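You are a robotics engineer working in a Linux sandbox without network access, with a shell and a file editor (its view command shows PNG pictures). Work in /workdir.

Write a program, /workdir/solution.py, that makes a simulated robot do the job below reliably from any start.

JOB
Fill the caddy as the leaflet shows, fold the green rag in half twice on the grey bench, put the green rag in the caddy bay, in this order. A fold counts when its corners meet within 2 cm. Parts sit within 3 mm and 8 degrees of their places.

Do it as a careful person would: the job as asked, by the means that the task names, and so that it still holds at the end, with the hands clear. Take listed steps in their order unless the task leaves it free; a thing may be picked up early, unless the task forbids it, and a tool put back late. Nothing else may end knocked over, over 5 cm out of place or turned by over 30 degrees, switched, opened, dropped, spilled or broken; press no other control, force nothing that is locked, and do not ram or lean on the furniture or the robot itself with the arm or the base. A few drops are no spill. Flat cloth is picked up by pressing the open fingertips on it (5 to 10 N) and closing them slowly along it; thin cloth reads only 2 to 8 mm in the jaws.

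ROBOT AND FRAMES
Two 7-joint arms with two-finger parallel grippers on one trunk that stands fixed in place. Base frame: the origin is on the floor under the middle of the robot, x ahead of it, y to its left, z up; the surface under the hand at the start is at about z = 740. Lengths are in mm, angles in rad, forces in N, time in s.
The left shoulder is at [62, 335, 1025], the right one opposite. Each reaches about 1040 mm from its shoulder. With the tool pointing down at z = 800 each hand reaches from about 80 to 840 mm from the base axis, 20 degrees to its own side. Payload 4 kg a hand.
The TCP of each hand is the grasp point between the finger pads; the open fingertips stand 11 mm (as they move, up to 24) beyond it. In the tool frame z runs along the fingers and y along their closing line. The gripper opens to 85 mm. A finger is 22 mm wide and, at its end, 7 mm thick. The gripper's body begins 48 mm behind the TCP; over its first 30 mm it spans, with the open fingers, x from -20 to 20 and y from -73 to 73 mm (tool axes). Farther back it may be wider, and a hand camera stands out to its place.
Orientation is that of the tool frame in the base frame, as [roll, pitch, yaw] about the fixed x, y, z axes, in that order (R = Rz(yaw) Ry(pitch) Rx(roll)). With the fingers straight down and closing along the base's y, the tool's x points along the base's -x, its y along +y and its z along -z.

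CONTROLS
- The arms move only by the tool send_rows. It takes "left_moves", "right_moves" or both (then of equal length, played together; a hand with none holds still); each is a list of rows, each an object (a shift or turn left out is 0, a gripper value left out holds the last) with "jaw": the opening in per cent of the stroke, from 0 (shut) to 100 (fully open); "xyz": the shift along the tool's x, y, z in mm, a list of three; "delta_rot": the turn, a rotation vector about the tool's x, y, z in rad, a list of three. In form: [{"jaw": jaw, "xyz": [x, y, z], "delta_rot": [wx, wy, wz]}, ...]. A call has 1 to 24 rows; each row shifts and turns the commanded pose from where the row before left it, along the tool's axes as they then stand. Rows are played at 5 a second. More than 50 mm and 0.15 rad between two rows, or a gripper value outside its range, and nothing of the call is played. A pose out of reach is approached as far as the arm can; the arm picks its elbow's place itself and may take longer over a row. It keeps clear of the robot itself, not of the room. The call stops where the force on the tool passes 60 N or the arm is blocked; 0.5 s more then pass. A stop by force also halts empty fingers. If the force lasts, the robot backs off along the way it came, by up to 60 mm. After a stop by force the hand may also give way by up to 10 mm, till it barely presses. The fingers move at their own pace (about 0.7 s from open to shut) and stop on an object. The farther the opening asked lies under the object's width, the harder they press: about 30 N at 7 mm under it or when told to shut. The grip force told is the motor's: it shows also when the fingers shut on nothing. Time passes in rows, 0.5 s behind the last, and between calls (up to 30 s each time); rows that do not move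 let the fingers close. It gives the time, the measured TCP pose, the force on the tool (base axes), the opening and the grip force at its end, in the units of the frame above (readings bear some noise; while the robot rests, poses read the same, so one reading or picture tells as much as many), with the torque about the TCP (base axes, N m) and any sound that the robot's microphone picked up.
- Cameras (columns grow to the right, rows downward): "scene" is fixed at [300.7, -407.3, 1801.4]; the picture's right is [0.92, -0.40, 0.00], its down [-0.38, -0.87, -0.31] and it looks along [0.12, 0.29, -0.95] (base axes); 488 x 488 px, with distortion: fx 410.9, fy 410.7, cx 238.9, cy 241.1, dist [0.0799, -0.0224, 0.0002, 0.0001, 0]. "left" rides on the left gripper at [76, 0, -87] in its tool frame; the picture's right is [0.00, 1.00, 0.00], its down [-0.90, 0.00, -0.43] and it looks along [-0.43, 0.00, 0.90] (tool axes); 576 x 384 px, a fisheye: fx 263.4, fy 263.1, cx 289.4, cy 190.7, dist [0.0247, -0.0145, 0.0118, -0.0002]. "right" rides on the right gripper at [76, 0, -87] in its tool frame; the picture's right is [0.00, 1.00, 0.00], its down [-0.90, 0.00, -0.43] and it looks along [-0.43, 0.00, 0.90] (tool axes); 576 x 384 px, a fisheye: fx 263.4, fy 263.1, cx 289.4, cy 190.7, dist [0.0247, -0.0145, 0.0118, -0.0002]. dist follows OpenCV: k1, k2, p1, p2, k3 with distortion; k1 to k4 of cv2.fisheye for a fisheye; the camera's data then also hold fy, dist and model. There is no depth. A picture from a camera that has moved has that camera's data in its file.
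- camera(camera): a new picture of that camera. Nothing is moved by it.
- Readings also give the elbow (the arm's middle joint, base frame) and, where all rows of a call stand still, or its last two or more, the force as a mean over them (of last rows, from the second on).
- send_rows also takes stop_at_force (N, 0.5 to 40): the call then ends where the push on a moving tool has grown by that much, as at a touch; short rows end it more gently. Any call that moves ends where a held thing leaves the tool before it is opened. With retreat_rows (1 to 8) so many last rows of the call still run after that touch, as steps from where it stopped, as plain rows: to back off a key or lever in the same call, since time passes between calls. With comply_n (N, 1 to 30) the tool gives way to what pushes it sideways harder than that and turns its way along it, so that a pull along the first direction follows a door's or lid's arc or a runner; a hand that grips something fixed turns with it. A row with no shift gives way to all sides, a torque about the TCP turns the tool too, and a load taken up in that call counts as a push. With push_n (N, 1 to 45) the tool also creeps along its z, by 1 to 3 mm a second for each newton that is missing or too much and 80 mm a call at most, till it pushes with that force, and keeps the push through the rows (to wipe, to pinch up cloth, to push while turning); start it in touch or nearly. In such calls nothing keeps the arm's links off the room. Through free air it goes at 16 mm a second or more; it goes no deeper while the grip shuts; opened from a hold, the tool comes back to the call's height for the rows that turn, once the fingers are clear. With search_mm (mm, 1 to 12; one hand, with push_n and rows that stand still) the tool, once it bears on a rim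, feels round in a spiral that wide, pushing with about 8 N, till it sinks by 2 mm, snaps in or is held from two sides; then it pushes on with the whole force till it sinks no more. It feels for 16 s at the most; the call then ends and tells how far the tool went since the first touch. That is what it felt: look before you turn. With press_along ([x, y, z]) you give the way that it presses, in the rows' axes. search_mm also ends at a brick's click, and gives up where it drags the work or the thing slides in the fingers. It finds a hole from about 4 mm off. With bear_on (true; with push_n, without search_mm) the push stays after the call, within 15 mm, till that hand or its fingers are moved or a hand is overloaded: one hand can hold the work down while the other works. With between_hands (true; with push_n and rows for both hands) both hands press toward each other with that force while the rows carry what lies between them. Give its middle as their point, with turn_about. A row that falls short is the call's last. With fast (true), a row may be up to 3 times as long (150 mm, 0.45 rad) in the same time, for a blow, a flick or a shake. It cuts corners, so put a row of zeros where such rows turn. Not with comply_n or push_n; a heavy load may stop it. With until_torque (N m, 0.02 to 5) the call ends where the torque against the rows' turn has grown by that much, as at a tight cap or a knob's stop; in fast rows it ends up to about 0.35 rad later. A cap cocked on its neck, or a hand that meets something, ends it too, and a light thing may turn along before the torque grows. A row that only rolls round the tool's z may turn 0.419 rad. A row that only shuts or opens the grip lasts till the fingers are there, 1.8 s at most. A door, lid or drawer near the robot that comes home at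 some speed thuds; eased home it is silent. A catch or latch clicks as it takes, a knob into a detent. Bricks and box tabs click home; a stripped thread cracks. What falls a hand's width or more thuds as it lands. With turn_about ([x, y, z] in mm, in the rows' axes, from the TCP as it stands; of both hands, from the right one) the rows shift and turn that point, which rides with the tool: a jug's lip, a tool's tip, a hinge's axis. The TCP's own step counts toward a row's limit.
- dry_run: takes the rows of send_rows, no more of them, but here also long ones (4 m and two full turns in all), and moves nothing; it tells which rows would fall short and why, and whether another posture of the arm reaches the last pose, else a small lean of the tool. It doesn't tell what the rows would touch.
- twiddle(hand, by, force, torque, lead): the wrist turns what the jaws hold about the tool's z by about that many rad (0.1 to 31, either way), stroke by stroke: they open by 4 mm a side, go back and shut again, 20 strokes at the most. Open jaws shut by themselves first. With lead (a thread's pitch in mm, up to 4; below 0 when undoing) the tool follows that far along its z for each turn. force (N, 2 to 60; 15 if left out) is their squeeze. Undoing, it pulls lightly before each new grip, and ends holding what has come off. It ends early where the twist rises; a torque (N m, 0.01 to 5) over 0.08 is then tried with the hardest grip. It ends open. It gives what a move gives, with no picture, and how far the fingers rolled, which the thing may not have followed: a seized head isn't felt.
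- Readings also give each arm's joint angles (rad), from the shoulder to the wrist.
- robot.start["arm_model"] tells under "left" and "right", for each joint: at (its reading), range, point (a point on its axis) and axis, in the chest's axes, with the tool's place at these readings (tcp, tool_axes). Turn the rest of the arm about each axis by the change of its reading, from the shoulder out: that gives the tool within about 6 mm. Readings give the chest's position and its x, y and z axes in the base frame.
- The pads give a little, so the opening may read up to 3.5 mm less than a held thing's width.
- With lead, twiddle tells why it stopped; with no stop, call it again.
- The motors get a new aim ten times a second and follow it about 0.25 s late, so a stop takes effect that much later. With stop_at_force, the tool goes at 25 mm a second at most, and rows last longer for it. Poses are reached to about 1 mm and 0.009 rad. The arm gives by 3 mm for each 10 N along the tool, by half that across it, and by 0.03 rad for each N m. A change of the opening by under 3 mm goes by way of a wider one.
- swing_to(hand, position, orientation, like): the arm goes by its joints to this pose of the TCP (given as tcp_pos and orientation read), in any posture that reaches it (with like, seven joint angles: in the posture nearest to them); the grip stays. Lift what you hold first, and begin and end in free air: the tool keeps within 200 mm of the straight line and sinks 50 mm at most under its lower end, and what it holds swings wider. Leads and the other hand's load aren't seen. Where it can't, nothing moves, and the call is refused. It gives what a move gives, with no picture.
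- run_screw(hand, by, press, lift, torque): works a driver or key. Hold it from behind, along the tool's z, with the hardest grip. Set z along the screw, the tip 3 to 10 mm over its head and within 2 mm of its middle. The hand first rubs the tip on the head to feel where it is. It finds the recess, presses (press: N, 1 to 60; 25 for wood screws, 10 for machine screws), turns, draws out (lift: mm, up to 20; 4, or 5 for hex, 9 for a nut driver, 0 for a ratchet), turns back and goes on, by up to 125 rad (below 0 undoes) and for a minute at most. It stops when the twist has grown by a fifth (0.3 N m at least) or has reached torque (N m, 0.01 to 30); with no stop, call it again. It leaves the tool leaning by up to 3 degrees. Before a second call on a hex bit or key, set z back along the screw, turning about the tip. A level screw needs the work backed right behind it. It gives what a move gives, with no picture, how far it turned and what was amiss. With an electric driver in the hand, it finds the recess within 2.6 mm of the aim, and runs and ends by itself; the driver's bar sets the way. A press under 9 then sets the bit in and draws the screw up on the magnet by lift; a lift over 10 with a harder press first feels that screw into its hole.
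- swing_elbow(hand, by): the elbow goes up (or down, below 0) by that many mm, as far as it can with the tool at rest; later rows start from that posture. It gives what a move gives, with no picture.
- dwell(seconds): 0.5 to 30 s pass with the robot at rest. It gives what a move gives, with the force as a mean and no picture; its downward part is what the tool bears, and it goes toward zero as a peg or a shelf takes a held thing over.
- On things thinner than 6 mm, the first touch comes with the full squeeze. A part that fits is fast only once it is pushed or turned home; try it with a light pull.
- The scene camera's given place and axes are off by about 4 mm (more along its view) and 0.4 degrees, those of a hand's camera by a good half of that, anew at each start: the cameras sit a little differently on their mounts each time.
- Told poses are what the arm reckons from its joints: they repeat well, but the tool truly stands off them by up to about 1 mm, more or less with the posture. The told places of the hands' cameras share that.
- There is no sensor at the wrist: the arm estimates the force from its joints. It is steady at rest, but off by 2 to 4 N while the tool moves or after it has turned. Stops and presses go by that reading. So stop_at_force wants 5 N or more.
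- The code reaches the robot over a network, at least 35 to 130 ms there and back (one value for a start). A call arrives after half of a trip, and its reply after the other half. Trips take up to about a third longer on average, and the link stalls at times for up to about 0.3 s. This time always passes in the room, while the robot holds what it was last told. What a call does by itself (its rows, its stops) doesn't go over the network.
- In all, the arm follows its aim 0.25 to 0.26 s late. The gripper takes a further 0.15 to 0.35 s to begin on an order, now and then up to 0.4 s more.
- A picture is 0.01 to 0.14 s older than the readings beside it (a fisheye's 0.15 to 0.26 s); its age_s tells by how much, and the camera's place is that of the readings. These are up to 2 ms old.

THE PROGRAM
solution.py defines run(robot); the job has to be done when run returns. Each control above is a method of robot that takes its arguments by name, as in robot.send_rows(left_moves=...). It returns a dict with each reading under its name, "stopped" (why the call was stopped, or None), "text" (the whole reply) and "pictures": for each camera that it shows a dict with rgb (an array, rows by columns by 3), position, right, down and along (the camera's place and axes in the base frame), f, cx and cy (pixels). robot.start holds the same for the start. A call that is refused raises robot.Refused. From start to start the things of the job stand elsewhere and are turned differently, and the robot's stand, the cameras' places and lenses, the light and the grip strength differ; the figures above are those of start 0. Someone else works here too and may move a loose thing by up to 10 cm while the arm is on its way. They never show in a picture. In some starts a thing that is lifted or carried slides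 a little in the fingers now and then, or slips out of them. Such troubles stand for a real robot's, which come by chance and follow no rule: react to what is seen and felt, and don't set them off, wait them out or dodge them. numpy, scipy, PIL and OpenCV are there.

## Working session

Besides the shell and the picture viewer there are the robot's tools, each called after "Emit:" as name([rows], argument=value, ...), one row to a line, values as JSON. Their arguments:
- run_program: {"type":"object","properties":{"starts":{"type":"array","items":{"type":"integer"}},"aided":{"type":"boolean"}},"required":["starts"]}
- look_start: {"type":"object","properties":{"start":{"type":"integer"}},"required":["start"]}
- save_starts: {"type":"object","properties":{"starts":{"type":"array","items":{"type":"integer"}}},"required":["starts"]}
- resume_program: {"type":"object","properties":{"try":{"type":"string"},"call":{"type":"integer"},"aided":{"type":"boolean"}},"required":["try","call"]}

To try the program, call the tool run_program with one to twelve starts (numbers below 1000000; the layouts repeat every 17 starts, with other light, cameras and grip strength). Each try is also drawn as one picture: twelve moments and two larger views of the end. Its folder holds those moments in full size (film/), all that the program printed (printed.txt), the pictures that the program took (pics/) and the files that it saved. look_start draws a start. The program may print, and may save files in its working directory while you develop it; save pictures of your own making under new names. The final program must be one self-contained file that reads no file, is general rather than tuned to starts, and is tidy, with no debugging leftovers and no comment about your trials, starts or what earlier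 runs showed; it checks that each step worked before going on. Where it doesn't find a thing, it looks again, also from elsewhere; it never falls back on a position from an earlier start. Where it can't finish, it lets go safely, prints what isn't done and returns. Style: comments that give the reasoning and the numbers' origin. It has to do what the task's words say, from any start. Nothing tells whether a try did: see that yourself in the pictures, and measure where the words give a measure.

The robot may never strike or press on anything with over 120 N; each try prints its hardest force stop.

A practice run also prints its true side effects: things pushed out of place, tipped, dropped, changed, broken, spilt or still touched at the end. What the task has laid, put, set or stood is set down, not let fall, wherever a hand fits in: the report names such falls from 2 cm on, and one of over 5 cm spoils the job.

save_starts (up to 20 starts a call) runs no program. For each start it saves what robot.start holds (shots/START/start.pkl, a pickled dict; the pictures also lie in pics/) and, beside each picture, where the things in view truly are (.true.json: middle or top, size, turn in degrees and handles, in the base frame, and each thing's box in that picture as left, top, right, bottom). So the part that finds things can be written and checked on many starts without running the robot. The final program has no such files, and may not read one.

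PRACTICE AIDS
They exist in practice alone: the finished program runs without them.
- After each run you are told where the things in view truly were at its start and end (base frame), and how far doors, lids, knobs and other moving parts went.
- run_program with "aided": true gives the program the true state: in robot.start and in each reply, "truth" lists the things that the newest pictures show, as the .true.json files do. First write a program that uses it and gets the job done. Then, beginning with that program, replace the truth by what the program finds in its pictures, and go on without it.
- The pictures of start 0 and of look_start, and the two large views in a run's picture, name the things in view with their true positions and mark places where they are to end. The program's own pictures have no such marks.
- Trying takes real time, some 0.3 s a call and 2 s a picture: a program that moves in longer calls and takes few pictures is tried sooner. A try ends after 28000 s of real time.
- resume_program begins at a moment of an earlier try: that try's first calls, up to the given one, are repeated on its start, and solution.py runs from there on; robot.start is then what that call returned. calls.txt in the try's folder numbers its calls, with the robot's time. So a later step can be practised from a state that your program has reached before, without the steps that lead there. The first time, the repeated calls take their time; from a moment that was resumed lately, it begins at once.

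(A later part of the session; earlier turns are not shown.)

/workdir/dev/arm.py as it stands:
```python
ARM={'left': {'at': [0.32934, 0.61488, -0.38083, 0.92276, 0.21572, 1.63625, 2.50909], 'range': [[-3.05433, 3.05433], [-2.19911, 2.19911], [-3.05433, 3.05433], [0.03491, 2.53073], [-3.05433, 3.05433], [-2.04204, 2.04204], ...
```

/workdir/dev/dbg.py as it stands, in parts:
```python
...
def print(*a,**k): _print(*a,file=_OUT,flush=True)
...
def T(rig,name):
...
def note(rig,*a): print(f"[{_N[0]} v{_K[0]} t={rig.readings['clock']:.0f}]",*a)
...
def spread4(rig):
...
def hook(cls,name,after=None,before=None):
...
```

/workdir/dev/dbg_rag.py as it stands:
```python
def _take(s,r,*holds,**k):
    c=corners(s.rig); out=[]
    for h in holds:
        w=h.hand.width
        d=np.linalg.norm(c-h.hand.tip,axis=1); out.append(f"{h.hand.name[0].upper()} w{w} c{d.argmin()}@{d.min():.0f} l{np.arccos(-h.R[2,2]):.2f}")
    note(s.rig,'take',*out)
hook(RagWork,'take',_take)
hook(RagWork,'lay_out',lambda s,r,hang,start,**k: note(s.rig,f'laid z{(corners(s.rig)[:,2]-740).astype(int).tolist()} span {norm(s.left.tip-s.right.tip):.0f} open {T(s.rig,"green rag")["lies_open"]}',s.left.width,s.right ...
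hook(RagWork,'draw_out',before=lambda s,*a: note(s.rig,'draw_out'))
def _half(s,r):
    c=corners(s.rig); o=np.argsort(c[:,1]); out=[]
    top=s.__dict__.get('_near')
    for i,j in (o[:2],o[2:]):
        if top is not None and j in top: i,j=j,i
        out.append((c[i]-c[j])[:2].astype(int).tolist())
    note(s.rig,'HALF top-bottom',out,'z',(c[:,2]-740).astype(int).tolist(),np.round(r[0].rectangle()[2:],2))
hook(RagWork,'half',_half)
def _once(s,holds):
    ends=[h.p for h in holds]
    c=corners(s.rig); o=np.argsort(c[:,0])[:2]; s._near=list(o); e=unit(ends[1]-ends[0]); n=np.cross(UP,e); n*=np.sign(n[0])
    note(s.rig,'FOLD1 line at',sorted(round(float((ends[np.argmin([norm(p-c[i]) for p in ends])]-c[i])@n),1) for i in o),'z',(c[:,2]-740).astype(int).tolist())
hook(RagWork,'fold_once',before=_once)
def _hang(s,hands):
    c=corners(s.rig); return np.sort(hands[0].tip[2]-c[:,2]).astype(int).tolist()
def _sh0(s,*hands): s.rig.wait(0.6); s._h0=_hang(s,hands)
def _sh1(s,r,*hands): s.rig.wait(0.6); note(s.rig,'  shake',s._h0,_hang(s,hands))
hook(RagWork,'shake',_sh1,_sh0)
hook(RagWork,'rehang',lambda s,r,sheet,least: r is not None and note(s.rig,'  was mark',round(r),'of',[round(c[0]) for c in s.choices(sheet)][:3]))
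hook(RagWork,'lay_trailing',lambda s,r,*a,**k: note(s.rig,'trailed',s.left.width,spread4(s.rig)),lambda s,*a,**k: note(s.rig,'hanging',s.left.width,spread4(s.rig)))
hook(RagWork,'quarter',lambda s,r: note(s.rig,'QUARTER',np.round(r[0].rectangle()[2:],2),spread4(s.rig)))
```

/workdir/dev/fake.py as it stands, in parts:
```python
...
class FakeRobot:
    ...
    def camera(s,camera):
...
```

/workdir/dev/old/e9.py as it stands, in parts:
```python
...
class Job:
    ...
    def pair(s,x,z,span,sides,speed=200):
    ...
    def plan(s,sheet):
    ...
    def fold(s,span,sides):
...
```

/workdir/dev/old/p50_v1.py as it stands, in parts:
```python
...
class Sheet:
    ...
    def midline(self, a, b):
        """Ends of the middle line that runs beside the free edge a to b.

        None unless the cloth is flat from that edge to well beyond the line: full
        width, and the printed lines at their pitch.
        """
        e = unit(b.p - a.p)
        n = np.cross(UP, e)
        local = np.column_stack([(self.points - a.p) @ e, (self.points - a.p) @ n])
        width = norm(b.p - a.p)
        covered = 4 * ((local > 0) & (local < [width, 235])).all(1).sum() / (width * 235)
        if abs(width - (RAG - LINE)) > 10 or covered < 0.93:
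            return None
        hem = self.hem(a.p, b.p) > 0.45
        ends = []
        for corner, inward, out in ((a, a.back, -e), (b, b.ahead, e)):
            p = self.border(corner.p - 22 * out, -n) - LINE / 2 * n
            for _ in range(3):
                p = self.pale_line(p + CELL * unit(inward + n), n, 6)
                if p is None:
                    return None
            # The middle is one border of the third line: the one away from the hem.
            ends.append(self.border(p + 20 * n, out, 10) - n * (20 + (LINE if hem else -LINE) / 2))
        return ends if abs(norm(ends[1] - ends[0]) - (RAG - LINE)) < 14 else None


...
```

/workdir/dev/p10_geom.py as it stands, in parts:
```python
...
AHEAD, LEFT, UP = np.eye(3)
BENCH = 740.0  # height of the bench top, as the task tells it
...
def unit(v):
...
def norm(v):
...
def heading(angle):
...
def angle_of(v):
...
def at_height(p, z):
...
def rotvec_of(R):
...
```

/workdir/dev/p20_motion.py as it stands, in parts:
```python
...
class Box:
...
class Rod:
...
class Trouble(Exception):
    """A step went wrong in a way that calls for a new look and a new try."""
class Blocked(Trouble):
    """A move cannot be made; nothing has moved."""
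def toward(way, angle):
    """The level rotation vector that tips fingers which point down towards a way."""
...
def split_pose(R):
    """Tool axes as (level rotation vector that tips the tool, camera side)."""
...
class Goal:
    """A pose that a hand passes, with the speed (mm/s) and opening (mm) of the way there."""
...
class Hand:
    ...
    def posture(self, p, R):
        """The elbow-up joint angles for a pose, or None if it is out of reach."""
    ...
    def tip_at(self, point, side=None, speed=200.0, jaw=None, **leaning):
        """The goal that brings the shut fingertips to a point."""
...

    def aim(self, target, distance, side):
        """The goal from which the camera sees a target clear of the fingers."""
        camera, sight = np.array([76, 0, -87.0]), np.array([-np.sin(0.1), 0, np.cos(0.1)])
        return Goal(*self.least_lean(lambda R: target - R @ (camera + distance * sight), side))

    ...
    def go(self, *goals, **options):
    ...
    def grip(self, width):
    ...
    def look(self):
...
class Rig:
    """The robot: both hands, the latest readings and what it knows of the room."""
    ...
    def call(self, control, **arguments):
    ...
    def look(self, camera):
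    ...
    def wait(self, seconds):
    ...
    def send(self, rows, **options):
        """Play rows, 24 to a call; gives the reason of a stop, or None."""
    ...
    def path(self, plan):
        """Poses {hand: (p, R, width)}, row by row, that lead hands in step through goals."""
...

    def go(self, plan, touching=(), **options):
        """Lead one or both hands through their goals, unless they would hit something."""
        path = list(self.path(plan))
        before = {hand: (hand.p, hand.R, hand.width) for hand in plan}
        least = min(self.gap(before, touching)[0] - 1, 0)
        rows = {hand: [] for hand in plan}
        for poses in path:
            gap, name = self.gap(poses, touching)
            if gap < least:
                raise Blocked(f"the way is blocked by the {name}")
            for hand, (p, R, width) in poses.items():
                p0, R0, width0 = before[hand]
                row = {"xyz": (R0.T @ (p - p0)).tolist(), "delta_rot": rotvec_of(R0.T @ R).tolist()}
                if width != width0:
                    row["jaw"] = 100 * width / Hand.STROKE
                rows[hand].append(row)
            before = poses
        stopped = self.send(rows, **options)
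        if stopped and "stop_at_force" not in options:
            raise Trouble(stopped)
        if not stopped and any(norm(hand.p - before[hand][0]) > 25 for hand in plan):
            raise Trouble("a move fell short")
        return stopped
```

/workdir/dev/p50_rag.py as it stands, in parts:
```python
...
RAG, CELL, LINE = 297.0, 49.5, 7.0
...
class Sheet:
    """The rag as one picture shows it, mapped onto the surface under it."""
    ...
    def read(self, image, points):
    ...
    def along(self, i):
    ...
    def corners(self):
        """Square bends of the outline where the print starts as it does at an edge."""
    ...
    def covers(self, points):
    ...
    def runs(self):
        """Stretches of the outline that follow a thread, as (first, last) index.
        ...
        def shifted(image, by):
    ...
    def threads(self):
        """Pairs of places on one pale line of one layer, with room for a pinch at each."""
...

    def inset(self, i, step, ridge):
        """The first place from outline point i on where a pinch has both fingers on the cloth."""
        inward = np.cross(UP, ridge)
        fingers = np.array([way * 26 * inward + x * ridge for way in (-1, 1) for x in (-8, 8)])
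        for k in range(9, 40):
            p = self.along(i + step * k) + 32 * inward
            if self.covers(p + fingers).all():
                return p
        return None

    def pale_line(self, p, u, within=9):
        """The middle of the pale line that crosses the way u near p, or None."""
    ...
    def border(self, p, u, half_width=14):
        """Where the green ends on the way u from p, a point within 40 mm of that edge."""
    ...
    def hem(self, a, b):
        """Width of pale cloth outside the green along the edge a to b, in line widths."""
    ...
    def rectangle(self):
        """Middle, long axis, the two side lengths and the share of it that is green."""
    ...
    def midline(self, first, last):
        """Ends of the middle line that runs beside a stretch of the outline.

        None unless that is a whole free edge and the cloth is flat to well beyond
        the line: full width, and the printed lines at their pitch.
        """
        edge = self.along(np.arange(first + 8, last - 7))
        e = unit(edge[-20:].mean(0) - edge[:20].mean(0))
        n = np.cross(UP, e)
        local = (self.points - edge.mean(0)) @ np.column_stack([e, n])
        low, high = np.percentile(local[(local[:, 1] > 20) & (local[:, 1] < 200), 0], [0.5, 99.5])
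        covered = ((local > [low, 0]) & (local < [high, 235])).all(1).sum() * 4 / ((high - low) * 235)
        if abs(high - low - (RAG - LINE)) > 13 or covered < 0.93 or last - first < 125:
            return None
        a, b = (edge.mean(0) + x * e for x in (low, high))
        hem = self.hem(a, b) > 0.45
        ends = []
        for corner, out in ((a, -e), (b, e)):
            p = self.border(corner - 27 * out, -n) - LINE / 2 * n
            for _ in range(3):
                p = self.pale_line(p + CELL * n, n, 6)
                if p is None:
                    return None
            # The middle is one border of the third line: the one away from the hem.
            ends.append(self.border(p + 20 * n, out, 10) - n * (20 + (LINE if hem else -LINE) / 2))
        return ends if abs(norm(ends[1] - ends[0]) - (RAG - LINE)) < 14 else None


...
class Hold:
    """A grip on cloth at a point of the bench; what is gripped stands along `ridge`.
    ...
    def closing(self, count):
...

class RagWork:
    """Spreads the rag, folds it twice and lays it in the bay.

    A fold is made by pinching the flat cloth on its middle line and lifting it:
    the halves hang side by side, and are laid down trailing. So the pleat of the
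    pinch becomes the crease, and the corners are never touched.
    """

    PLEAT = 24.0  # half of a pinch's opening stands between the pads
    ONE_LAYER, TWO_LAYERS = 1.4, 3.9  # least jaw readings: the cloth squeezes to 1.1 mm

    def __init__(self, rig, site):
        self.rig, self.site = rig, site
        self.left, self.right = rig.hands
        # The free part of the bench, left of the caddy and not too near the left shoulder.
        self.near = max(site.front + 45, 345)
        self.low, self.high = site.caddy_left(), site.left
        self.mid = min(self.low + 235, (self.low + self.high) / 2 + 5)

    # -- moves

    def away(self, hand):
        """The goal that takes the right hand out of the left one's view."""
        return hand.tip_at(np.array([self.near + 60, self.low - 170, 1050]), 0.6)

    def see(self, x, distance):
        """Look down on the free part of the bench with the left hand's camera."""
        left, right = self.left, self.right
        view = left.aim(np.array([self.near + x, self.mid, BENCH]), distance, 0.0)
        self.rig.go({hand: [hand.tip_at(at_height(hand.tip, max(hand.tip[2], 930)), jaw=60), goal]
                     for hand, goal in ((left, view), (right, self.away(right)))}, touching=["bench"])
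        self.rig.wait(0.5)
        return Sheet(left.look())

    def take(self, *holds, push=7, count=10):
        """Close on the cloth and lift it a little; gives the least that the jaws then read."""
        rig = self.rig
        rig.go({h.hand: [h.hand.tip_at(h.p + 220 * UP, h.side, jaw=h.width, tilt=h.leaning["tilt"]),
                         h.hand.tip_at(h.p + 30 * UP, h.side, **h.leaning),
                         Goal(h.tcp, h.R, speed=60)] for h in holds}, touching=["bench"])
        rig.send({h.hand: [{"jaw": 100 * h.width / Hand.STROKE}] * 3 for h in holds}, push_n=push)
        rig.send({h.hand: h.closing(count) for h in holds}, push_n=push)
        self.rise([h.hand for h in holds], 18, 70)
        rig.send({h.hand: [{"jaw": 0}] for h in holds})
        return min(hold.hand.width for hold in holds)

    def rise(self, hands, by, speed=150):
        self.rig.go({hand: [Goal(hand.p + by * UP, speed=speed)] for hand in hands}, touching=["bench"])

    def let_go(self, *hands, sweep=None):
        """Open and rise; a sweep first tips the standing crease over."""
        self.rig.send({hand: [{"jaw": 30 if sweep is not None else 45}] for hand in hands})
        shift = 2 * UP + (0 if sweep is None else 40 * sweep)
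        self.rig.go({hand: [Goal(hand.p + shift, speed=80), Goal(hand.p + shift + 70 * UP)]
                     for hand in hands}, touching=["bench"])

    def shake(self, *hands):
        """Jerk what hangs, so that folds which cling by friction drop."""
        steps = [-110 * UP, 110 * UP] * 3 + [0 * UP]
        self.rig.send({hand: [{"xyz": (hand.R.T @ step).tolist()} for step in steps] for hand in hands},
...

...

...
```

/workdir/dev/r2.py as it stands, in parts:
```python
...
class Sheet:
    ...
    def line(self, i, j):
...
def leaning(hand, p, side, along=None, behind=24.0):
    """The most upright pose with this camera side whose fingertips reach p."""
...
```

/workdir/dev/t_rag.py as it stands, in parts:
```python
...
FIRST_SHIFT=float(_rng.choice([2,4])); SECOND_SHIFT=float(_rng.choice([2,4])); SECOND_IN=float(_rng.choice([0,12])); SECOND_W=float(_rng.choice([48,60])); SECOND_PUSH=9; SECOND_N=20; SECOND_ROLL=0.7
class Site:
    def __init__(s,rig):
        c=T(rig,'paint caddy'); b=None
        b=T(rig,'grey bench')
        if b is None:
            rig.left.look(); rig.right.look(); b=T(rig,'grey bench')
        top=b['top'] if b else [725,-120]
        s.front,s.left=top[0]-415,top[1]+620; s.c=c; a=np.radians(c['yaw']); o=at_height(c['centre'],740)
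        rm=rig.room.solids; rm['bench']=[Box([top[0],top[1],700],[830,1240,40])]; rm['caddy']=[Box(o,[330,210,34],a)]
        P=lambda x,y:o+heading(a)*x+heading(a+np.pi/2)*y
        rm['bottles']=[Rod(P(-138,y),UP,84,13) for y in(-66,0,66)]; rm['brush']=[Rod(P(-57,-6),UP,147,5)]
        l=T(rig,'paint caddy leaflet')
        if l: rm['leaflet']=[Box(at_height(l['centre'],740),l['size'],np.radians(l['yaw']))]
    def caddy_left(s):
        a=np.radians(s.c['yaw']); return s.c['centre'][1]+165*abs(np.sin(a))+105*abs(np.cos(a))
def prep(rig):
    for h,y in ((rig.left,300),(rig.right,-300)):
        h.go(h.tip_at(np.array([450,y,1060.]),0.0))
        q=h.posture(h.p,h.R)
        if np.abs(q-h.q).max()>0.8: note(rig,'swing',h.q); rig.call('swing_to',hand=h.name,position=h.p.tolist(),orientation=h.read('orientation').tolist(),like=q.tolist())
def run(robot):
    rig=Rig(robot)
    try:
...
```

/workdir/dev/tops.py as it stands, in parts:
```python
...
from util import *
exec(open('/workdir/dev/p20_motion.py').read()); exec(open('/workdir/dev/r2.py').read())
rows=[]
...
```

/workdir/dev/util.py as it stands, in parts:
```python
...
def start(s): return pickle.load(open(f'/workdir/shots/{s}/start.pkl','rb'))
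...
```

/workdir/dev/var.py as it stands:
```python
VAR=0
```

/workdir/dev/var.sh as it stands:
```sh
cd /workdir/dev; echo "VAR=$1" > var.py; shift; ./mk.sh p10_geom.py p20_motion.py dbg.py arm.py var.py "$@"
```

```bash
cd /workdir; cp dev/p50_rag.py dev/old/p50_v2.py; python3 - <<'EOF'
s=open('dev/p50_rag.py').read()
i=s.index('class RagWork:')
new='''class RagWork:
    """Spreads the rag, folds it twice and lays it in the bay."""

    PLEAT = 24.0  # half of a pinch's opening stands between the pads
    FLAP = 28.0  # so much of an edge stands between them after a scoop
    # Jaw readings: a layer squeezes to 1.1 mm, and a pleat or a folded edge has two.
    HELD, MANY = 1.4, 3.7

    def __init__(self, rig, site):
        self.rig, self.site = rig, site
        self.left, self.right = rig.hands
        # The free part of the bench, left of the caddy and not too near the left shoulder.
        self.near = max(site.front + 35, 330)
        self.low, self.high = site.caddy_left(), site.left
        self.mid = min(self.low + 235, (self.low + self.high) / 2 + 5)

    # -- moves

    def see(self, x, distance):
        """Look down on the free part of the bench with the left hand's camera."""
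        left, right = self.left, self.right
        for hand in (right, left):
            if hand.tip[2] < 800:
                self.rise([hand], 810 - hand.tip[2])
        aside = right.tip_at(np.array([self.near + 60, self.low - 170, 1050]), 0.6, jaw=60)
        if norm(right.p - aside.p) > 20:
            right.go(right.shifted(UP * max(930 - right.tip[2], 0) - 20 * LEFT), aside)
        view = left.aim(np.array([self.near + x, self.mid, BENCH]), distance, 0.0)
        left.go(left.shifted(UP * max(900 - left.tip[2], 0), jaw=60), view)
        self.rig.wait(0.5)
        return Sheet(left.look())

    def take(self, *holds, push=7, count=10):
        """Close on the cloth and lift it a little; gives what the jaws then read."""
        rig = self.rig
        rig.go({h.hand: [h.hand.tip_at(h.p + 220 * UP, h.side, jaw=h.width, tilt=h.leaning["tilt"]),
                         h.hand.tip_at(h.p + 30 * UP, h.side, **h.leaning),
                         Goal(h.tcp, h.R, speed=60)] for h in holds}, touching=["bench"])
        rig.send({h.hand: [{"jaw": 100 * h.width / Hand.STROKE}] * 3 for h in holds}, push_n=push)
        rig.send({h.hand: h.closing(count) for h in holds}, push_n=push)
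        self.rise([h.hand for h in holds], 18, 70)
        rig.send({h.hand: [{"jaw": 0}] for h in holds})
        widths = [hold.hand.width for hold in holds]
        if min(widths) < self.HELD:
            raise Trouble("the fingers missed the cloth")
        return widths

    def rise(self, hands, by, speed=150):
        self.rig.go({hand: [hand.shifted(by * UP, speed)] for hand in hands}, touching=["bench"])

    def let_go(self, *hands, sweep=None):
        """Open and rise; a sweep first tips the standing crease over."""
        self.rig.send({hand: [{"jaw": 30 if sweep is not None else 45}] for hand in hands})
        shift = 2 * UP + (0 if sweep is None else 40 * sweep)
        self.rig.go({hand: [hand.shifted(shift, 80), hand.shifted(shift + 70 * UP)] for hand in hands},
                    touching=["bench"])

    def slip_off(self, hand):
        """Open a little and draw a slanted hand back from under the flap that it holds."""
        hand.grip(13)
        back = -40 * hand.R[:, 2]
        hand.go(hand.shifted(back, 50), hand.shifted(back + 60 * UP), touching=["bench", "bay"])

    @staticmethod
    def apart(span):
        """The lean that keeps the hands' bodies clear of each other at a span."""
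        return float(np.interp(span, [90, 200], [0.36, 0.0]))

    def abreast(self, span, *places):
        """Both hands, `span` apart across the robot, through (x, height, speed).

        From where they stand they wheel round their middle, so the span is kept.
        """
        left, right = self.left, self.right
        y = max(self.mid, self.low + 50 + span / 2)
        stops = [(np.array([x, y, BENCH + z]), np.pi / 2, speed) for x, z, speed in places]
        middle, angle = (left.tip + right.tip) / 2, angle_of(left.tip - right.tip)
        for t in np.linspace(1, 0, int(abs(angle - np.pi / 2) / 0.4) + 2)[1:-1]:
            stops.insert(0, (middle + t * (stops[-len(places)][0] - middle),
                             angle + t * (np.pi / 2 - angle), places[0][2]))
        self.rig.go({hand: [hand.tip_at(p + way * span / 2 * heading(side), side, speed,
                                        tilt=toward(-way * heading(side), self.apart(span)))
                            for p, side, speed in stops]
                     for hand, way in ((left, 1), (right, -1))}, touching=["bench"])

    def lay_out(self, hang, start):
        """Lift what both hands hold, draw it taut and lay it down trailing.

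        The hands go forward a little faster than down, so that the lower edge
        is drawn back flat as it lands.
        """
        rig, left, right = self.rig, self.left, self.right
        span = max(norm(left.tip - right.tip) - 10, 88)
        self.rise(rig.hands, 70)
        self.abreast(span, (start + 20, hang + 55, 180))
        pull = [{"xyz": (left.R.T @ LEFT * 10).tolist()}] * int((390 - span) / 10 + 1)
        taut = rig.send({left: pull}, stop_at_force=5.5)
        span = max(norm(left.tip - right.tip) - 7, 88)
        if not taut or min(left.width, right.width) < 0.6:
            raise Trouble("the rag slipped")
        self.abreast(span, (start - 15, hang + 40, 150))
        rig.wait(1.0)
        self.abreast(span, (start - 5, hang + 15, 120), (start + hang + 30, 13, 120))

    def on_bench(self, p):
        return p[0] > self.site.front + 25 and p[1] < self.high - 25

    def across(self, a, b):
        """Pinches for both hands at two points, with the pleats on their line.

        The left arm can reach over the right one, but not the other way round.
        """
        a, b = sorted((a, b), key=lambda p: -p @ heading(1.0))
        e, lean = unit(a - b), self.apart(norm(a - b))
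        if e @ heading(1.0) < 0.2 or norm(a - b) < 90 or not (self.on_bench(a) and self.on_bench(b)):
            raise Blocked("the two places do not suit the hands")
        return Hold(self.left, a, e, tilt=toward(-e, lean)), Hold(self.right, b, e, tilt=toward(e, lean))

    # -- spreading

    def draw_out(self, sheet, attempt):
        """Hang the heap from one of its ends and lay it out across the robot."""
        left = self.left
        ways = [heading(2.4 * (attempt + k)) for k in range(8)]  # a new end each time
        for p, inward in map(sheet.end, ways):
            with contextlib.suppress(Blocked):
                if self.on_bench(p + 32 * inward):
                    self.take(Hold(left, p + 32 * inward, inward))
                    break
        else:
            raise Trouble("no end of the rag can be taken")
        # The rag hangs up to 350 mm long; on a narrow bench it is laid askew.
        way = heading(np.arcsin(np.clip((self.high - self.low - 80) / 350, 0.5, 0.98)))
        end = np.array([self.near + 60 + 340 * way[0], min(self.mid + 160, self.high - 50), BENCH])
        over = np.array([self.near + 110, self.mid, 960])
        left.go(left.shifted(30 * UP + 30 * unit(over - left.tip), 100), left.tip_at(over),
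                left.tip_at(end - 330 * way + 375 * UP, angle_of(way)), touching=["bench"])
        self.rig.wait(0.8)
        left.go(left.tip_at(end - 310 * way + 310 * UP), left.tip_at(end + 25 * UP, speed=150))
        self.let_go(left)

    def choices(self, sheet, ends):
        """Pairs of places to hang the rag from, the best first.

        Hung from a whole edge, the cloth is flat. Hung from one thread it falls
        into square flaps, which bare longer threads and at last an edge. Where
        no thread shows, two far ends at least draw the heap apart.
        """
        for first, last in sheet.runs():
            e = unit(sheet.along(last) - sheet.along(first))
            a, b = sheet.inset(first, 1, e), sheet.inset(last, -1, e)
            if a is not None and b is not None and sheet.free_edge(first, last):
                yield "edge", a, b
        for a, b in sorted(sheet.threads(), key=lambda pair: -sheet.promise(*pair)):
            yield "thread", a, b
        pairs = [(sheet.end(heading(angle)), sheet.end(-heading(angle))) for angle in np.arange(0, 3, 0.5)]
        for (p, u), (q, v) in sorted(pairs, key=lambda pair: -norm(pair[0][0] - pair[1][0])):
            if ends and norm(p - q) > 180:
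                yield "ends", p + 34 * u, q + 34 * v

    def rehang(self, sheet, ends):
        """Hang the rag from the best two places that the hands can take; tells their kind."""
        for kind, a, b in self.choices(sheet, ends):
            try:
                self.take(*self.across(a, b), **(TOP if kind != "ends" else {}))
            except Blocked:
                continue
            self.lay_out(245, self.near - 10)
            self.let_go(self.left, self.right)
            return kind
        return None

    def spread(self):
        """Work the rag flat; gives the holds on its middle line."""
        kind = None
        for attempt in range(30):
            try:
                sheet = self.see(155, 510)
                for run in sheet.runs():
                    ends = sheet.midline(*run)
                    if ends:
                        with contextlib.suppress(Blocked):
                            return self.middle_holds(*ends)
                kind = self.rehang(sheet, ends=kind != "ends")
                if kind is None:
                    self.draw_out(sheet, attempt)
            except Trouble as trouble:
                self.recover(trouble)
        raise Trouble("the rag could not be spread")

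    def recover(self, trouble):
        """Set down whatever the hands hold, on the free part of the bench."""
        print("rag:", trouble)
        rig = self.rig
        high = [hand for hand in rig.hands if 0.5 < hand.width < 15 and hand.tip[2] > BENCH + 60]
        for hand in rig.hands:
            if hand not in high:
                hand.grip(45)
        with contextlib.suppress(Trouble):
            if len(high) == 2:
                self.abreast(max(norm(self.left.tip - self.right.tip) - 10, 88), (self.near + 230, 20, 150))
            elif high:
                hand, way = high[0], high[0] is self.left
                down = np.array([self.near + 200, self.mid + (90 if way else -90), BENCH + 30])
                hand.go(hand.tip_at(at_height(down, hand.tip[2]) - 120 * AHEAD), hand.tip_at(down, speed=150))
        for hand in high:
            hand.grip(45)

    # -- folding

    def middle_holds(self, a, b):
        e = unit(b - a)
        # The half that lands first goes round the outside of the bend and comes
        # out some mm short, so it is given that much more.
        shift = np.cross(UP, e) * np.sign(np.cross(UP, e)[0]) * -3
        return self.across(a + 20 * e + shift, b - 20 * e + shift)

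    def fold_once(self, holds):
        """Lift the flat cloth by its middle line: the halves hang side by side."""
        self.take(*holds)
        self.lay_out(RAG / 2 - self.PLEAT, self.near + 30)
        self.let_go(self.left, self.right, sweep=AHEAD)

    def half(self):
        """The once-folded rag: sheet, middle, and the way along the crease."""
        sheet = self.see(135, 330)
        middle, axis, long, short, filled = sheet.rectangle()
        if not (RAG - 20 < long < RAG + 10 and RAG / 2 - 16 < short < RAG / 2 + 11 and filled > 0.9):
            raise Trouble(f"the first fold came out {long:.0f} by {short:.0f} mm")
        return sheet, middle, axis * np.sign(axis[1])

    def scoop(self, edge, out, layers):
        """Take all layers at an edge of the folded rag with the left hand."""
        width = self.FLAP + 14
        hold = Hold(self.left, edge + (14 - width / 2) * out, np.cross(UP, out), width=width, scoop=out,
                    thickness=1.8 * layers)
        return self.take(hold, push=5, count=12)[0]

    def fold_again(self):
        """Scoop up the half's right end and carry it over onto the left one."""
        left = self.left
        sheet, middle, e = self.half()
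        n = np.cross(e, UP)
        ends = [sheet.border(middle + way * RAG / 2 * e - 20 * n, way * e, 40) + 20 * n for way in (-1, 1)]
        hems = [sheet.hem(p + way * 55 * n - 15 * n, p - way * 55 * n - 15 * n) for p, way in zip(ends, (1, -1))]
        ends[int(hems[1] > hems[0])] += e * LINE * np.sign(hems[1] - hems[0])
        self.scoop(ends[0], -e, 2)
        # On a triangle over the new crease the lifted cloth hangs plumb and pulls at nothing.
        side, reach = left.side, norm(ends[1] - ends[0]) / 2 - self.FLAP
        left.go(*[left.tip_at(at_height(np.mean(ends, axis=0), BENCH + z) + x * e, side, 90, along=side,
                              tilt=toward(-e, roll))
                  for x, z, roll in ((0, reach - SLACK, ROLL / 3), (reach - 35, 50, ROLL), (reach + LAST, 17, ROLL))],
                touching=["bench"])
        self.slip_off(left)

    def quarter(self):
        sheet = self.see(135, 300)
        middle, axis, long, short, filled = sheet.rectangle()
        if not (short > RAG / 2 - 20 and long < RAG / 2 + 14 and filled > 0.88):
            raise Trouble(f"the second fold came out {long:.0f} by {short:.0f} mm")
        return sheet, middle, axis
'''
s=s[:i]+new
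s=s.replace('''    def inset(self, i, step, ridge):''','''    def promise(self, a, b):
        """A mark for a thread: long, and a cell's width from the outline as beside an edge."""
        n = np.cross(UP, unit(b - a))
        rim = any(self.covers([p + way * 40 * n for p in (a, b)]).all()
                  and not self.covers([p + way * 54 * n for p in (a, b)]).any() for way in (1, -1))
        return norm(b - a) + 45 * rim - 0.1 * (a[0] + b[0]) / 2

    def free_edge(self, first, last):
        """Whether a stretch of the outline is a whole edge of well opened cloth, not a fold."""
        n = np.cross(UP, unit(self.along(last) - self.along(first)))
        return (last - first >= 115 and self.area > 0.55 * RAG ** 2
                and all(self.pale_line(self.along(i) + (CELL - LINE / 2) * n, n, 6) is not None
                        for i in (first + 14, last - 14)))

    def inset(self, i, step, ridge):''')
s=s.replace('''        edge = self.along(np.arange(first + 8, last - 7))
        e = unit''','''        if last - first < 125:
            return None
        edge = self.along(np.arange(first + 8, last - 7))
        e = unit''')
s=s.replace('''or covered < 0.93 or last - first < 125:''','''or covered < 0.93:''')
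s=s.replace('''            p = self.border(corner - 27 * out, -n) - LINE / 2 * n
''','''            p = self.border(corner - 27 * out, -n) - LINE / 2 * n
            if not self.covers([p + 250 * n]).all():  # a deeper flap would not drop open
                return None
''')
open('dev/p50_rag.py','w').write(s)
m=open('dev/p20_motion.py').read()
m=m.replace('''    def aim(self, target''','''    def shifted(self, by, speed=200.0, jaw=None):
        """The goal that shifts the fingertips and turns the tool no more than it must."""
        return self.tip_at(self.tip + by, speed=speed, jaw=jaw, tilt=split_pose(self.R)[0])

    def aim(self, target''')
open('dev/p20_motion.py','w').write(m)
EOF
python3 tmp/lg2.py 016_start15 78 90 c; python3 tmp/so.py 027 11 2; cat runs/024_start15/out.txt
```

```text
== 2 VAR 4.0 4.0 0.0 48.0 | 
 v2 #14 L w2.1 c3@33 | rag: the left hand cannot reach [515. 387. 964.] | 
 v3 #25 L w2.1 c1@31 | sh318>320 | 
 v4 #42 L w4.8 c1@13 R w4.8 c3@37 l0.45 | sh151>159 | s231 open 0.34 | m124[124, 123, 95] | 
 v5 #62 L w1.6 c1@19 l0.04 R w2.8 c2@29 l0.49 | sh273>275 | s216 open 0.76 | m249[249, 172, 126] | 
 v6 #82 L w2.3 c1@17 l0.01 R w2.8 c0@43 l0.73 | sh258>258 | s187 open 0.76 | m198[383, 267, 266] | 
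 v7 #102 L w2.8 c2@22 R w2.8 c3@36 l0.27 | sh238>238 | s253 open 0.8 | m383[383, 254, 237] | FOLD1 line at [140.9, 144.5] z [1, 1, 4, 3] t=282 | 
 v8 #122 L w2.8 c2@61 R w2.1 c3@62 l0.51 | s232 open 0.47 | HALF top-bottom [[-3, -3], [-8, -6]] z [2, 1, 1, 1] [297.6 144.9   0.9] | !136 STOP stopped in row 19 (left hand): the held thing left the tool; the commanded pose is now the measured one | 
 v9 #138 L w2.8 c1@144 | 
 v10 #148 L w2.3 c2@125 l0.09 R w2.1 c3@137 l0.85 | s206 open 0.49 | HALF top-bottom [[16, -18], [-8, -20]] z [1, 1, 1, 1] [306.4 147.5   0.9] | 
 v11 #164 L w2.1 c1@145 | !173 STOP stopped in row 2 (right hand): the held thing left the tool; the commanded pose is now the measured one | TROUBLE stopped in row 2 (right hand): the held thing left the tool; the commanded pose is now the measured one t=406
== 11 !1 ['head pan, tilt: [-0.178, 0.801]'] | !2 ['head pan, tilt: [-0.178, 0.801]'] | !3 ['head pan, tilt: [-0.178, 0.801]'] | !4 ['head pan, tilt: [-0.178, 0.801]'] | VAR 4.0 2.0 0.0 48.0 | !6 ['head pan, tilt: [-0.178, 0.801]'] | !9 ['head pan, tilt: [-0.178, 0.801]'] | !10 ['head pan, tilt: [-0.178, 0.801]'] | !11 ['head pan, tilt: [-0.178, 0.801]'] | !12 ['head pan, tilt: [-0.178, 0.801]'] | !13 ['head pan, tilt: [-0.178, 0.801]'] | !14 ['head pan, tilt: [-0.178, 0.801]'] | 
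 v2 #14 L w1.3 c3@31 | rag: the pinch missed the rag | !15 ['head pan, tilt: [-0.178, 0.801]'] | !16 ['head pan, tilt: [-0.178, 0.801]'] | !17 ['head pan, tilt: [-0.178, 0.801]'] | !18 ['head pan, tilt: [-0.178, 0.801]'] | !21 ['head pan, tilt: [-0.178, 0.801]'] | !22 ['head pan, tilt: [-0.178, 0.801]'] | !23 ['head pan, tilt: [-0.178, 0.801]'] | !24 ['head pan, tilt: [-0.178, 0.801]'] | !25 ['head pan, tilt: [-0.178, 0.801]'] | 
 v3 #25 L w5.2 c1@19 | !26 ['head pan, tilt: [-0.178, 0.801]'] | !27 ['head pan, tilt: [-0.178, 0.801]'] | !29 ['head pan, tilt: [-0.178, 0.801]'] | sh209>211 | !31 ['head pan, tilt: [-0.178, 0.801]'] | !33 ['head pan, tilt: [-0.178, 0.801]'] | !34 ['head pan, tilt: [-0.178, 0.801]'] | !35 ['head pan, tilt: [-0.178, 0.801]'] | !36 ['head pan, tilt: [-0.178, 0.801]'] | !39 ['head pan, tilt: [-0.178, 0.801]'] | !40 ['head pan, tilt: [-0.178, 0.801]'] | !41 ['head pan, tilt: [-0.178, 0.801]'] | !42 ['head pan, tilt: [-0.178, 0.801]'] | !43 ['head pan, tilt: [-0.178, 0.801]'] | 
 v4 #43 L w4.3 c1@85 l0.18 R w2.0 c0@28 l0.36 | !44 ['head pan, tilt: [-0.178, 0.801]'] | !45 ['head pan, tilt: [-0.178, 0.801]'] | !46 ['head pan, tilt: [-0.178, 0.801]'] | !47 ['head pan, tilt: [-0.178, 0.801]'] | !49 ['head pan, tilt: [-0.178, 0.801]'] | sh131>131 | !51 ['head pan, tilt: [-0.178, 0.801]'] | !53 ['head pan, tilt: [-0.178, 0.801]'] | s235 open 0.25 | !54 ['head pan, tilt: [-0.178, 0.801]'] | !55 ['head pan, tilt: [-0.178, 0.801]'] | m121[121, 120, 120] | !56 ['head pan, tilt: [-0.178, 0.801]'] | !59 ['head pan, tilt: [-0.178, 0.801]'] | !60 ['head pan, tilt: [-0.178, 0.801]'] | !61 ['head pan, tilt: [-0.178, 0.801]'] | !62 ['head pan, tilt: [-0.178, 0.801]'] | !63 ['head pan, tilt: [-0.178, 0.801]'] | 
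 v5 #63 L w4.3 c2@34 l0.19 R w2.8 c0@56 l0.43 | !64 ['head pan, tilt: [-0.178, 0.801]'] | !65 ['head pan, tilt: [-0.178, 0.801]'] | !66 ['head pan, tilt: [-0.178, 0.801]'] | !67 ['head pan, tilt: [-0.178, 0.801]'] | !69 ['head pan, tilt: [-0.178, 0.801]'] | sh168>169 | !71 ['head pan, tilt: [-0.178, 0.801]'] | !73 ['head pan, tilt: [-0.178, 0.801]'] | s114 open 0.42 | !74 ['head pan, tilt: [-0.178, 0.801]'] | !75 ['head pan, tilt: [-0.178, 0.801]'] | m143[157, 143, 125] | !76 ['head pan, tilt: [-0.178, 0.801]'] | !79 ['head pan, tilt: [-0.178, 0.801]'] | !80 ['head pan, tilt: [-0.178, 0.801]'] | !81 ['head pan, tilt: [-0.178, 0.801]'] | !82 ['head pan, tilt: [-0.178, 0.801]'] | !83 ['head pan, tilt: [-0.178, 0.801]'] | 
 v6 #83 L w2.0 c2@71 R w2.0 c0@21 l0.78 | !84 ['head pan, tilt: [-0.178, 0.801]'] | !85 ['head pan, tilt: [-0.178, 0.801]'] | !86 ['head pan, tilt: [-0.178, 0.801]'] | !87 ['head pan, tilt: [-0.178, 0.801]'] | !89 ['head pan, tilt: [-0.178, 0.801]'] | sh178>244 | !91 ['head pan, tilt: [-0.178, 0.801]'] | !93 ['head pan, tilt: [-0.178, 0.801]'] | s213 open 0.68 | !94 ['head pan, tilt: [-0.178, 0.801]'] | !95 ['head pan, tilt: [-0.178, 0.801]'] | m124[313, 124, 124] | !96 ['head pan, tilt: [-0.178, 0.801]'] | !99 ['head pan, tilt: [-0.178, 0.801]'] | !100 ['head pan, tilt: [-0.178, 0.801]'] | !101 ['head pan, tilt: [-0.178, 0.801]'] | !102 ['head pan, tilt: [-0.178, 0.801]'] | !103 ['head pan, tilt: [-0.178, 0.801]'] | 
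 v7 #103 L w2.8 c1@21 R w2.4 c0@32 | !104 ['head pan, tilt: [-0.178, 0.801]'] | !105 ['head pan, tilt: [-0.178, 0.801]'] | !106 ['head pan, tilt: [-0.178, 0.801]'] | !107 ['head pan, tilt: [-0.178, 0.801]'] | !109 ['head pan, tilt: [-0.178, 0.801]'] | sh242>241 | !111 ['head pan, tilt: [-0.178, 0.801]'] | !113 ['head pan, tilt: [-0.178, 0.801]'] | s258 open 0.81 | !114 ['head pan, tilt: [-0.178, 0.801]'] | !115 ['head pan, tilt: [-0.178, 0.801]'] | m377[377, 221, 219] | !116 ['head pan, tilt: [-0.178, 0.801]'] | FOLD1 line at [142.5, 145.5] z [6, 3, 1, 1] t=283 | !119 ['head pan, tilt: [-0.178, 0.801]'] | !120 ['head pan, tilt: [-0.178, 0.801]'] | !121 ['head pan, tilt: [-0.178, 0.801]'] | !122 ['head pan, tilt: [-0.178, 0.801]'] | !123 ['head pan, tilt: [-0.178, 0.801]'] | 
 v8 #123 L w2.8 c1@55 R w2.0 c0@70 l0.24 | !124 ['head pan, tilt: [-0.178, 0.801]'] | !125 ['head pan, tilt: [-0.178, 0.801]'] | !126 ['head pan, tilt: [-0.178, 0.801]'] | !127 ['head pan, tilt: [-0.178, 0.801]'] | !129 ['head pan, tilt: [-0.178, 0.801]'] | s232 open 0.48 | !130 ['head pan, tilt: [-0.178, 0.801]'] | !131 ['right hand out of reach, : row 4 (row 4: joint 4 at its end ; short by 12.0 mm and 0.0 rad)', 'head pan, tilt: [-0.178, 0.801]'] | TROUBLE a move fell short t=315
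[2 t=246.4 r=54] v0 L [ 494.7  270.4 1000.6] 25.7 R [ 450.1 -199.2 1059.5] 25.7 ([[460, 222, 743], [460, 226, 747], [451, 240, 745], [469, 223, 741]], 0.28, 771.0)
[2 t=246.4 r=54] flat max 25 x [0, 0, -9, 9] y [-6, -2, 12, -5] z [743, 747, 745, 741] at [460. 228.] top 771.0 377.0
[5 t=253.7 r=67] closed 4.8 max 25 x [0, 1, -9, 9] y [-6, -2, 12, -4] z [743, 747, 744, 741] at [458. 222.] top 768.0
[7 t=257.6 r=78] hang 4.4 max 17 x [-2, 0, -6, 8] y [1, -9, 3, 6] z [767, 771, 770, 765] at [462. 288.] top 917.0
[10 t=263.8 r=97] laid 4.1 max 13 x [2, 0, -6, 5] y [2, -8, 0, 4] z [741, 741, 743, 745] at [468. 302.] top 771.0
[13 t=268.2 r=103] v1 L [ 493.2  270.3 1000.1] 20.1 R [ 450.1 -199.6 1059.2] 25.7 ([[470, 304, 741], [468, 294, 741], [462, 302, 743], [473, 306, 745]], 0.27, 761.0)
[13 t=268.2 r=103] flat max 13 x [2, 0, -6, 5] y [2, -8, 0, 4] z [741, 741, 743, 745] at [468. 302.] top 761.0 158.0
[16 t=275.4 r=116] closed 4.8 max 13 x [2, 0, -6, 4] y [3, -7, 0, 5] z [741, 741, 743, 745] at [466. 311.] top 768.0
[18 t=279.7 r=127] hang 4.4 max 19 x [-3, 1, -8, 10] y [0, -10, 2, 8] z [766, 769, 772, 766] at [472. 254.] top 917.0
[21 t=286.6 r=149] laid 4.4 max 19 x [-3, 3, -7, 8] y [-2, -5, 9, -3] z [743, 743, 744, 741] at [466. 218.] top 767.0
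[24 t=291.7 r=155] v2 L [ 494.   269.2 1001.6] 20.4 R [ 450.2 -199.5 1059.2] 25.7 ([[463, 217, 743], [469, 214, 743], [459, 228, 744], [473, 216, 741]], 0.27, 766.0)
[24 t=291.7 r=155] flat max 18 x [-3, 3, -7, 7] y [-2, -5, 9, -3] z [743, 743, 744, 741] at [466. 219.] top 766.0 365.9459623368198
[27 t=299.0 r=167] closed 6.0 max 20 x [-3, 3, -8, 8] y [-2, -5, 10, -2] z [743, 743, 744, 741] at [468. 205.] top 767.0
[29 t=302.9 r=176] hang 4.8 max 17 x [-2, 2, -8, 8] y [2, -10, 2, 6] z [768, 771, 773, 766] at [470. 273.] top 918.0
[32 t=309.2 r=198] laid 4.4 max 14 x [-1, 1, -6, 6] y [0, -8, 2, 6] z [743, 741, 743, 745] at [471. 302.] top 775.0
[35 t=314.4 r=205] v3 L [ 493.9  269.9 1000.9] 19.6 R [ 450.2 -199.6 1059.2] 25.7 ([[469, 287, 743], [471, 278, 741], [465, 287, 744], [476, 291, 746]], 0.28, 761.0)
[35 t=314.4 r=205] flat max 14 x [-1, 1, -5, 6] y [1, -8, 1, 5] z [743, 741, 744, 746] at [470. 286.] top 761.0 139.39951419562772
[38 t=322.5 r=222] closed 5.3 max 13 x [-1, 1, -5, 6] y [1, -7, 0, 5] z [743, 741, 744, 746] at [468. 289.] top 766.0
[40 t=326.6 r=234] hang 4.8 max 18 x [-4, 0, -6, 10] y [0, -10, 2, 6] z [767, 771, 773, 766] at [470. 218.] top 918.0
[43 t=332.4 r=252] laid 4.4 max 20 x [-4, 3, -7, 9] y [-2, -5, 10, -2] z [743, 743, 744, 741] at [464. 219.] top 767.0
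[46 t=336.8 r=258] v9 L [ 494.1  270.  1001.4] 20.4 R [ 450.1 -199.6 1059.1] 25.7 ([[459, 219, 743], [467, 216, 743], [457, 231, 744], [473, 218, 741]], 0.27, 766.0)
[46 t=336.8 r=258] flat max 21 x [-5, 3, -7, 9] y [-2, -5, 10, -3] z [743, 743, 744, 741] at [464. 221.] top 766.0
```

```bash
cd /workdir; python3 - <<'EOF'
m=open('dev/p20_motion.py').read()
old=m[m.index('    def go(self, plan, touching=(), **options):'):]
new='''    def rows(self, plan, touching=()):
        """The rows for a plan; raises Blocked if hand or arm would hit something on it."""
        before = {hand: (hand.p, hand.R, hand.width) for hand in plan}
        least = min(self.gap(before, touching)[0] - 1, 0)
        rows = {hand: [] for hand in plan}
        for poses in self.path(plan):
            gap, name = self.gap(poses, touching)
            if gap < least:
                raise Blocked(f"the way is blocked by the {name}")
            for hand, (p, R, width) in poses.items():
                p0, R0, width0 = before[hand]
                row = {"xyz": (R0.T @ (p - p0)).tolist(), "delta_rot": rotvec_of(R0.T @ R).tolist()}
                if width != width0:
                    row["jaw"] = 100 * width / Hand.STROKE
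                rows[hand].append(row)
            before = poses
        return rows

    def go(self, plan, touching=(), **options):
        """Lead one or both hands through their goals; gives the reason of a stop asked for."""
        stopped = self.send(self.rows(plan, touching), **options)
        if stopped and "stop_at_force" not in options:
            raise Trouble(stopped)
        if not stopped and any(norm(hand.p - goals[-1].p) > 25 for hand, goals in plan.items()):
            raise Trouble("a move fell short")
        return stopped
'''
open('dev/p20_motion.py','w').write(m.replace(old,new))
s=open('dev/p50_rag.py').read()
s+='''
    # -- stowing

    def bay_goals(self, way, side):
        """Over the bay, down into it, and along a way across it with the rag trailing."""
        hang, bay = RAG / 2 - self.FLAP, self.site.bay

        def goal(x, z, roll=0.0, speed=90):
            return self.left.tip_at(bay + x * way + z * UP, side, speed, along=side, tilt=toward(-way, roll))

        return [goal(-80, hang + 200, speed=160), goal(-80, hang + 22, speed=130),
                goal(-72, hang + 5), goal(-45, hang - 14, BROLL / 4), goal(20, 40, BROLL),
                goal(RAG / 4 - self.FLAP + 4, 16, BROLL)]

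    def stow(self):
        """Scoop the folded rag up by its last crease and lay it in the bay."""
        left = self.left
        sheet, middle, axis = self.quarter()
        out = min((axis, -axis, np.cross(UP, axis), np.cross(axis, UP)), key=lambda u: u[1])
        self.scoop(sheet.border(middle + RAG / 4 * out, out, 40), out, 4)
        body = np.sign(-out @ left.R[:, 1])
        left.go(left.shifted(100 * UP - 70 * out, 90), left.shifted(300 * UP - 70 * out), touching=["bench"])
        for flipped, k in itertools.product((FLIP, -FLIP), (1, 3, 0, 2)):
            way = heading(self.site.yaw + k * np.pi / 2)
            with contextlib.suppress(Blocked):
                goals = self.bay_goals(way, angle_of(way) + flipped * body * np.pi / 2)
                self.rig.rows({left: goals}, touching=["bay"])
                break
        else:
            raise Trouble("the hand does not fit into the bay")
        left.go(*goals[:2])
        self.rig.wait(1.0)
        left.go(*goals[2:], touching=["bay"])
        self.slip_off(left)
'''
open('dev/p50_rag.py','w').write(s)
open('dev/dbg_rag.py','w').write('''def _take(s,r,*holds,**k):
    c=corners(s.rig); out=[]
    for h in holds:
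        w=h.hand.width
        d=np.linalg.norm(c-h.hand.tip,axis=1); out.append(f"{h.hand.name[0].upper()} w{w} c{d.argmin()}@{d.min():.0f}")
    if len(holds)==2: out.append(f"d{norm(holds[0].p-holds[1].p):.0f}")
    note(s.rig,'take',*out)
hook(RagWork,'take',_take)
hook(RagWork,'lay_out',lambda s,r,hang,start,**k: note(s.rig,f'laid z{(corners(s.rig)[:,2]-740).astype(int).tolist()} span {norm(s.left.tip-s.right.tip):.0f} open {T(s.rig,"green rag")["lies_open"]}',s.left.width,s.right.width))
hook(RagWork,'draw_out',before=lambda s,*a: note(s.rig,'draw_out'))
def _half(s,r):
    c=corners(s.rig); o=np.argsort(c[:,1]); out=[]
    top=s.__dict__.get('_near')
    for i,j in (o[:2],o[2:]):
        if top is not None and j in top: i,j=j,i
        out.append((c[i]-c[j])[:2].astype(int).tolist())
    s._order=o
    note(s.rig,'HALF top-bottom',out,'z',(c[:,2]-740).astype(int).tolist(),np.round(r[0].rectangle()[2:],2))
hook(RagWork,'half',_half)
def _once(s,holds):
    ends=[h.p for h in holds]
    c=corners(s.rig); o=np.argsort(c[:,0])[:2]; s._near=list(o); e=unit(ends[1]-ends[0]); n=np.cross(UP,e); n*=np.sign(n[0])
    note(s.rig,'FOLD1 line at',sorted(round(float((ends[np.argmin([norm(p-c[i]) for p in ends])]-c[i])@n),1) for i in o),'z',(c[:,2]-740).astype(int).tolist())
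hook(RagWork,'fold_once',before=_once)
hook(RagWork,'rehang',lambda s,r,*a,**k: r is not None and note(s.rig,r))
def _f2(s):
    c=corners(s.rig); o=s._order
    return f"moved-fixed {(c[o[:2]].mean(0)-c[o[2:]].mean(0)).round().astype(int).tolist()} "+spread4(s.rig)
hook(RagWork,'slip_off',lambda s,r,h: note(s.rig,'off',_f2(s)),lambda s,h: note(s.rig,'held',h.width,_f2(s)))
hook(RagWork,'quarter',lambda s,r: note(s.rig,'QUARTER',np.round(r[0].rectangle()[2:],2),_f2(s)))
def _stowed(s,r):
    t=T(s.rig,'green rag'); note(s.rig,'STOWED',spread4(s.rig),'centre',np.array(t['centre'])-s.site.bay,t.get('size'),t['lies_open'])
hook(RagWork,'stow',_stowed)
''')
open('dev/t_site.py','w').write('''class Site:
    def __init__(s,rig):
        c=T(rig,'paint caddy'); b=T(rig,'grey bench')
        if b is None or c is None:
            rig.look('scene'); rig.left.look(); rig.right.look(); c=T(rig,'paint caddy'); b=T(rig,'grey bench')
        top=b['top'] if b else [725,-120]
        s.front,s.left=top[0]-415,top[1]+620; s.c=c; a=s.yaw=np.radians(c['yaw']); o=at_height(c['centre'],740)
        P=lambda x,y:o+heading(a)*x+heading(a+np.pi/2)*y
        s.bay=P(62,0)+6*UP
        rm=rig.room.solids; rm['bench']=[Box([top[0],top[1],700],[830,1240,40])]
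        rm['caddy']=[Box(P(-100,0),[130,210,34],a),Box(P(161,0),[8,210,34],a),Box(P(0,101),[330,8,34],a),Box(P(0,-101),[330,8,34],a)]; rm['bay']=[Box(o,[330,210,6],a)]
        rm['bottles']=[Rod(P(-138,y),UP,84,13) for y in(-66,0,66)]; rm['brush']=[Rod(P(-57,-6),UP,147,5)]
        l=T(rig,'paint caddy leaflet')
        if l: rm['leaflet']=[Box(at_height(l['centre'],740),l['size'],np.radians(l['yaw']))]
    def caddy_left(s):
        a=np.radians(s.c['yaw']); return s.c['centre'][1]+165*abs(np.sin(a))+105*abs(np.cos(a))
def prep(rig):
    for h,y in ((rig.left,300),(rig.right,-300)):
        h.go(h.tip_at(np.array([450,y,1060.]),0.0))
        q=h.posture(h.p,h.R)
        if np.abs(q-h.q).max()>0.8: note(rig,'swing',h.q); rig.call('swing_to',hand=h.name,position=h.p.tolist(),orientation=h.read('orientation').tolist(),like=q.tolist())
''')
open('dev/t_fold2.py','w').write('''SLACK,ROLL,LAST,BROLL,FLIP=VAR; TOP={}
def run(robot):
    robot.start.setdefault('arm_model',ARM)
    rig=Rig(robot)
    try:
        site=Site(rig); w=RagWork(rig,site)
        w.fold_again(); w.stow(); rig.left.go(rig.left.aim(site.bay,330,rig.left.side)); rig.wait(.5); rig.left.look()
    except Trouble as e: note(rig,'TROUBLE',e)
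    except Exception: print(_tb.format_exc()[-900:])
''')
EOF
dev/var.sh "(15,0.8,0,0.7,1)" p50_rag.py dbg_rag.py t_site.py t_fold2.py; ls runs/016_start15 | head -30; ls runs/017_start15 runs/018_start15| head -30; sed -n 80,90p runs/016_start15/calls.txt | cut -c1-150; cat dev/arm.py | cut -c1-100; python3 dev/fake.py 2 027_start2/v009 027_start2/v009 2>&1 | tail
```

```text
calls.txt
film
film.png
log.jsonl
out.txt
pics
printed.txt
solution.py
v1.pkl
v2.pkl
runs/017_start15:
calls.txt
film
film.png
log.jsonl
out.txt
pics
printed.txt
solution.py
v1.pkl
v2.pkl

runs/018_start15:
calls.txt
film
film.png
log.jsonl
out.txt
printed.txt
solution.py
80 205.8 s send_rows
81 207.1 s send_rows
82 209.1 s send_rows
83 212.1 s send_rows
84 215.2 s send_rows
85 215.3 s camera
ARM={'left': {'at': [0.32934, 0.61488, -0.38083, 0.92276, 0.21572, 1.63625, 2.50909], 'range': [[-3.
[0 v0 t=0] TROUBLE the right hand cannot reach [ 479. -277.  993.]
```

```bash
cd /workdir; python3 - <<'EOF'
m=open('dev/p20_motion.py').read()
m=m.replace('''        return self.tip_at(self.tip + by, speed=speed, jaw=jaw, tilt=split_pose(self.R)[0])
''','''        try:
            return self.tip_at(self.tip + by, speed=speed, jaw=jaw, tilt=split_pose(self.R)[0])
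        except Blocked:
            return Goal(self.p + by, jaw=jaw, speed=speed)
''')
open('dev/p20_motion.py','w').write(m)
EOF
dev/var.sh "(15,0.8,0,0.7,1)" p50_rag.py dbg_rag.py t_site.py t_fold2.py;  python3 dev/fake.py 2 027_start2/v009 027_start2/v009 2>&1 | tail
```

```text
[0 v0 t=0] TROUBLE the way is blocked by the other arm
```

```bash
cd /workdir; sed -i 's/site=Site(rig); w=RagWork/VAR[-1]==9 and prep(rig); site=Site(rig); w=RagWork/; s/FLIP=VAR;/FLIP=VAR[:5];/' dev/t_fold2.py; dev/var.sh "(15,0.8,0,0.7,1,9)" p50_rag.py dbg_rag.py t_site.py t_fold2.py;  python3 dev/fake.py 2 027_start2/v008 027_start2/v009 2>&1 | tail; ls runs/027_start2/v*
```

```text
[8 v1 t=17] TROUBLE the first fold came out 291 by 251 mm

runs/027_start2/v001_5l.pkl
runs/027_start2/v002_8l.pkl
runs/027_start2/v003_20l.pkl
runs/027_start2/v004_37l.pkl
runs/027_start2/v005_57l.pkl
runs/027_start2/v006_77l.pkl
runs/027_start2/v007_97l.pkl
runs/027_start2/v008_117l.pkl
runs/027_start2/v009_133l.pkl
runs/027_start2/v010_143l.pkl
runs/027_start2/v011_159l.pkl
runs/027_start2/v012_169l.pkl
```

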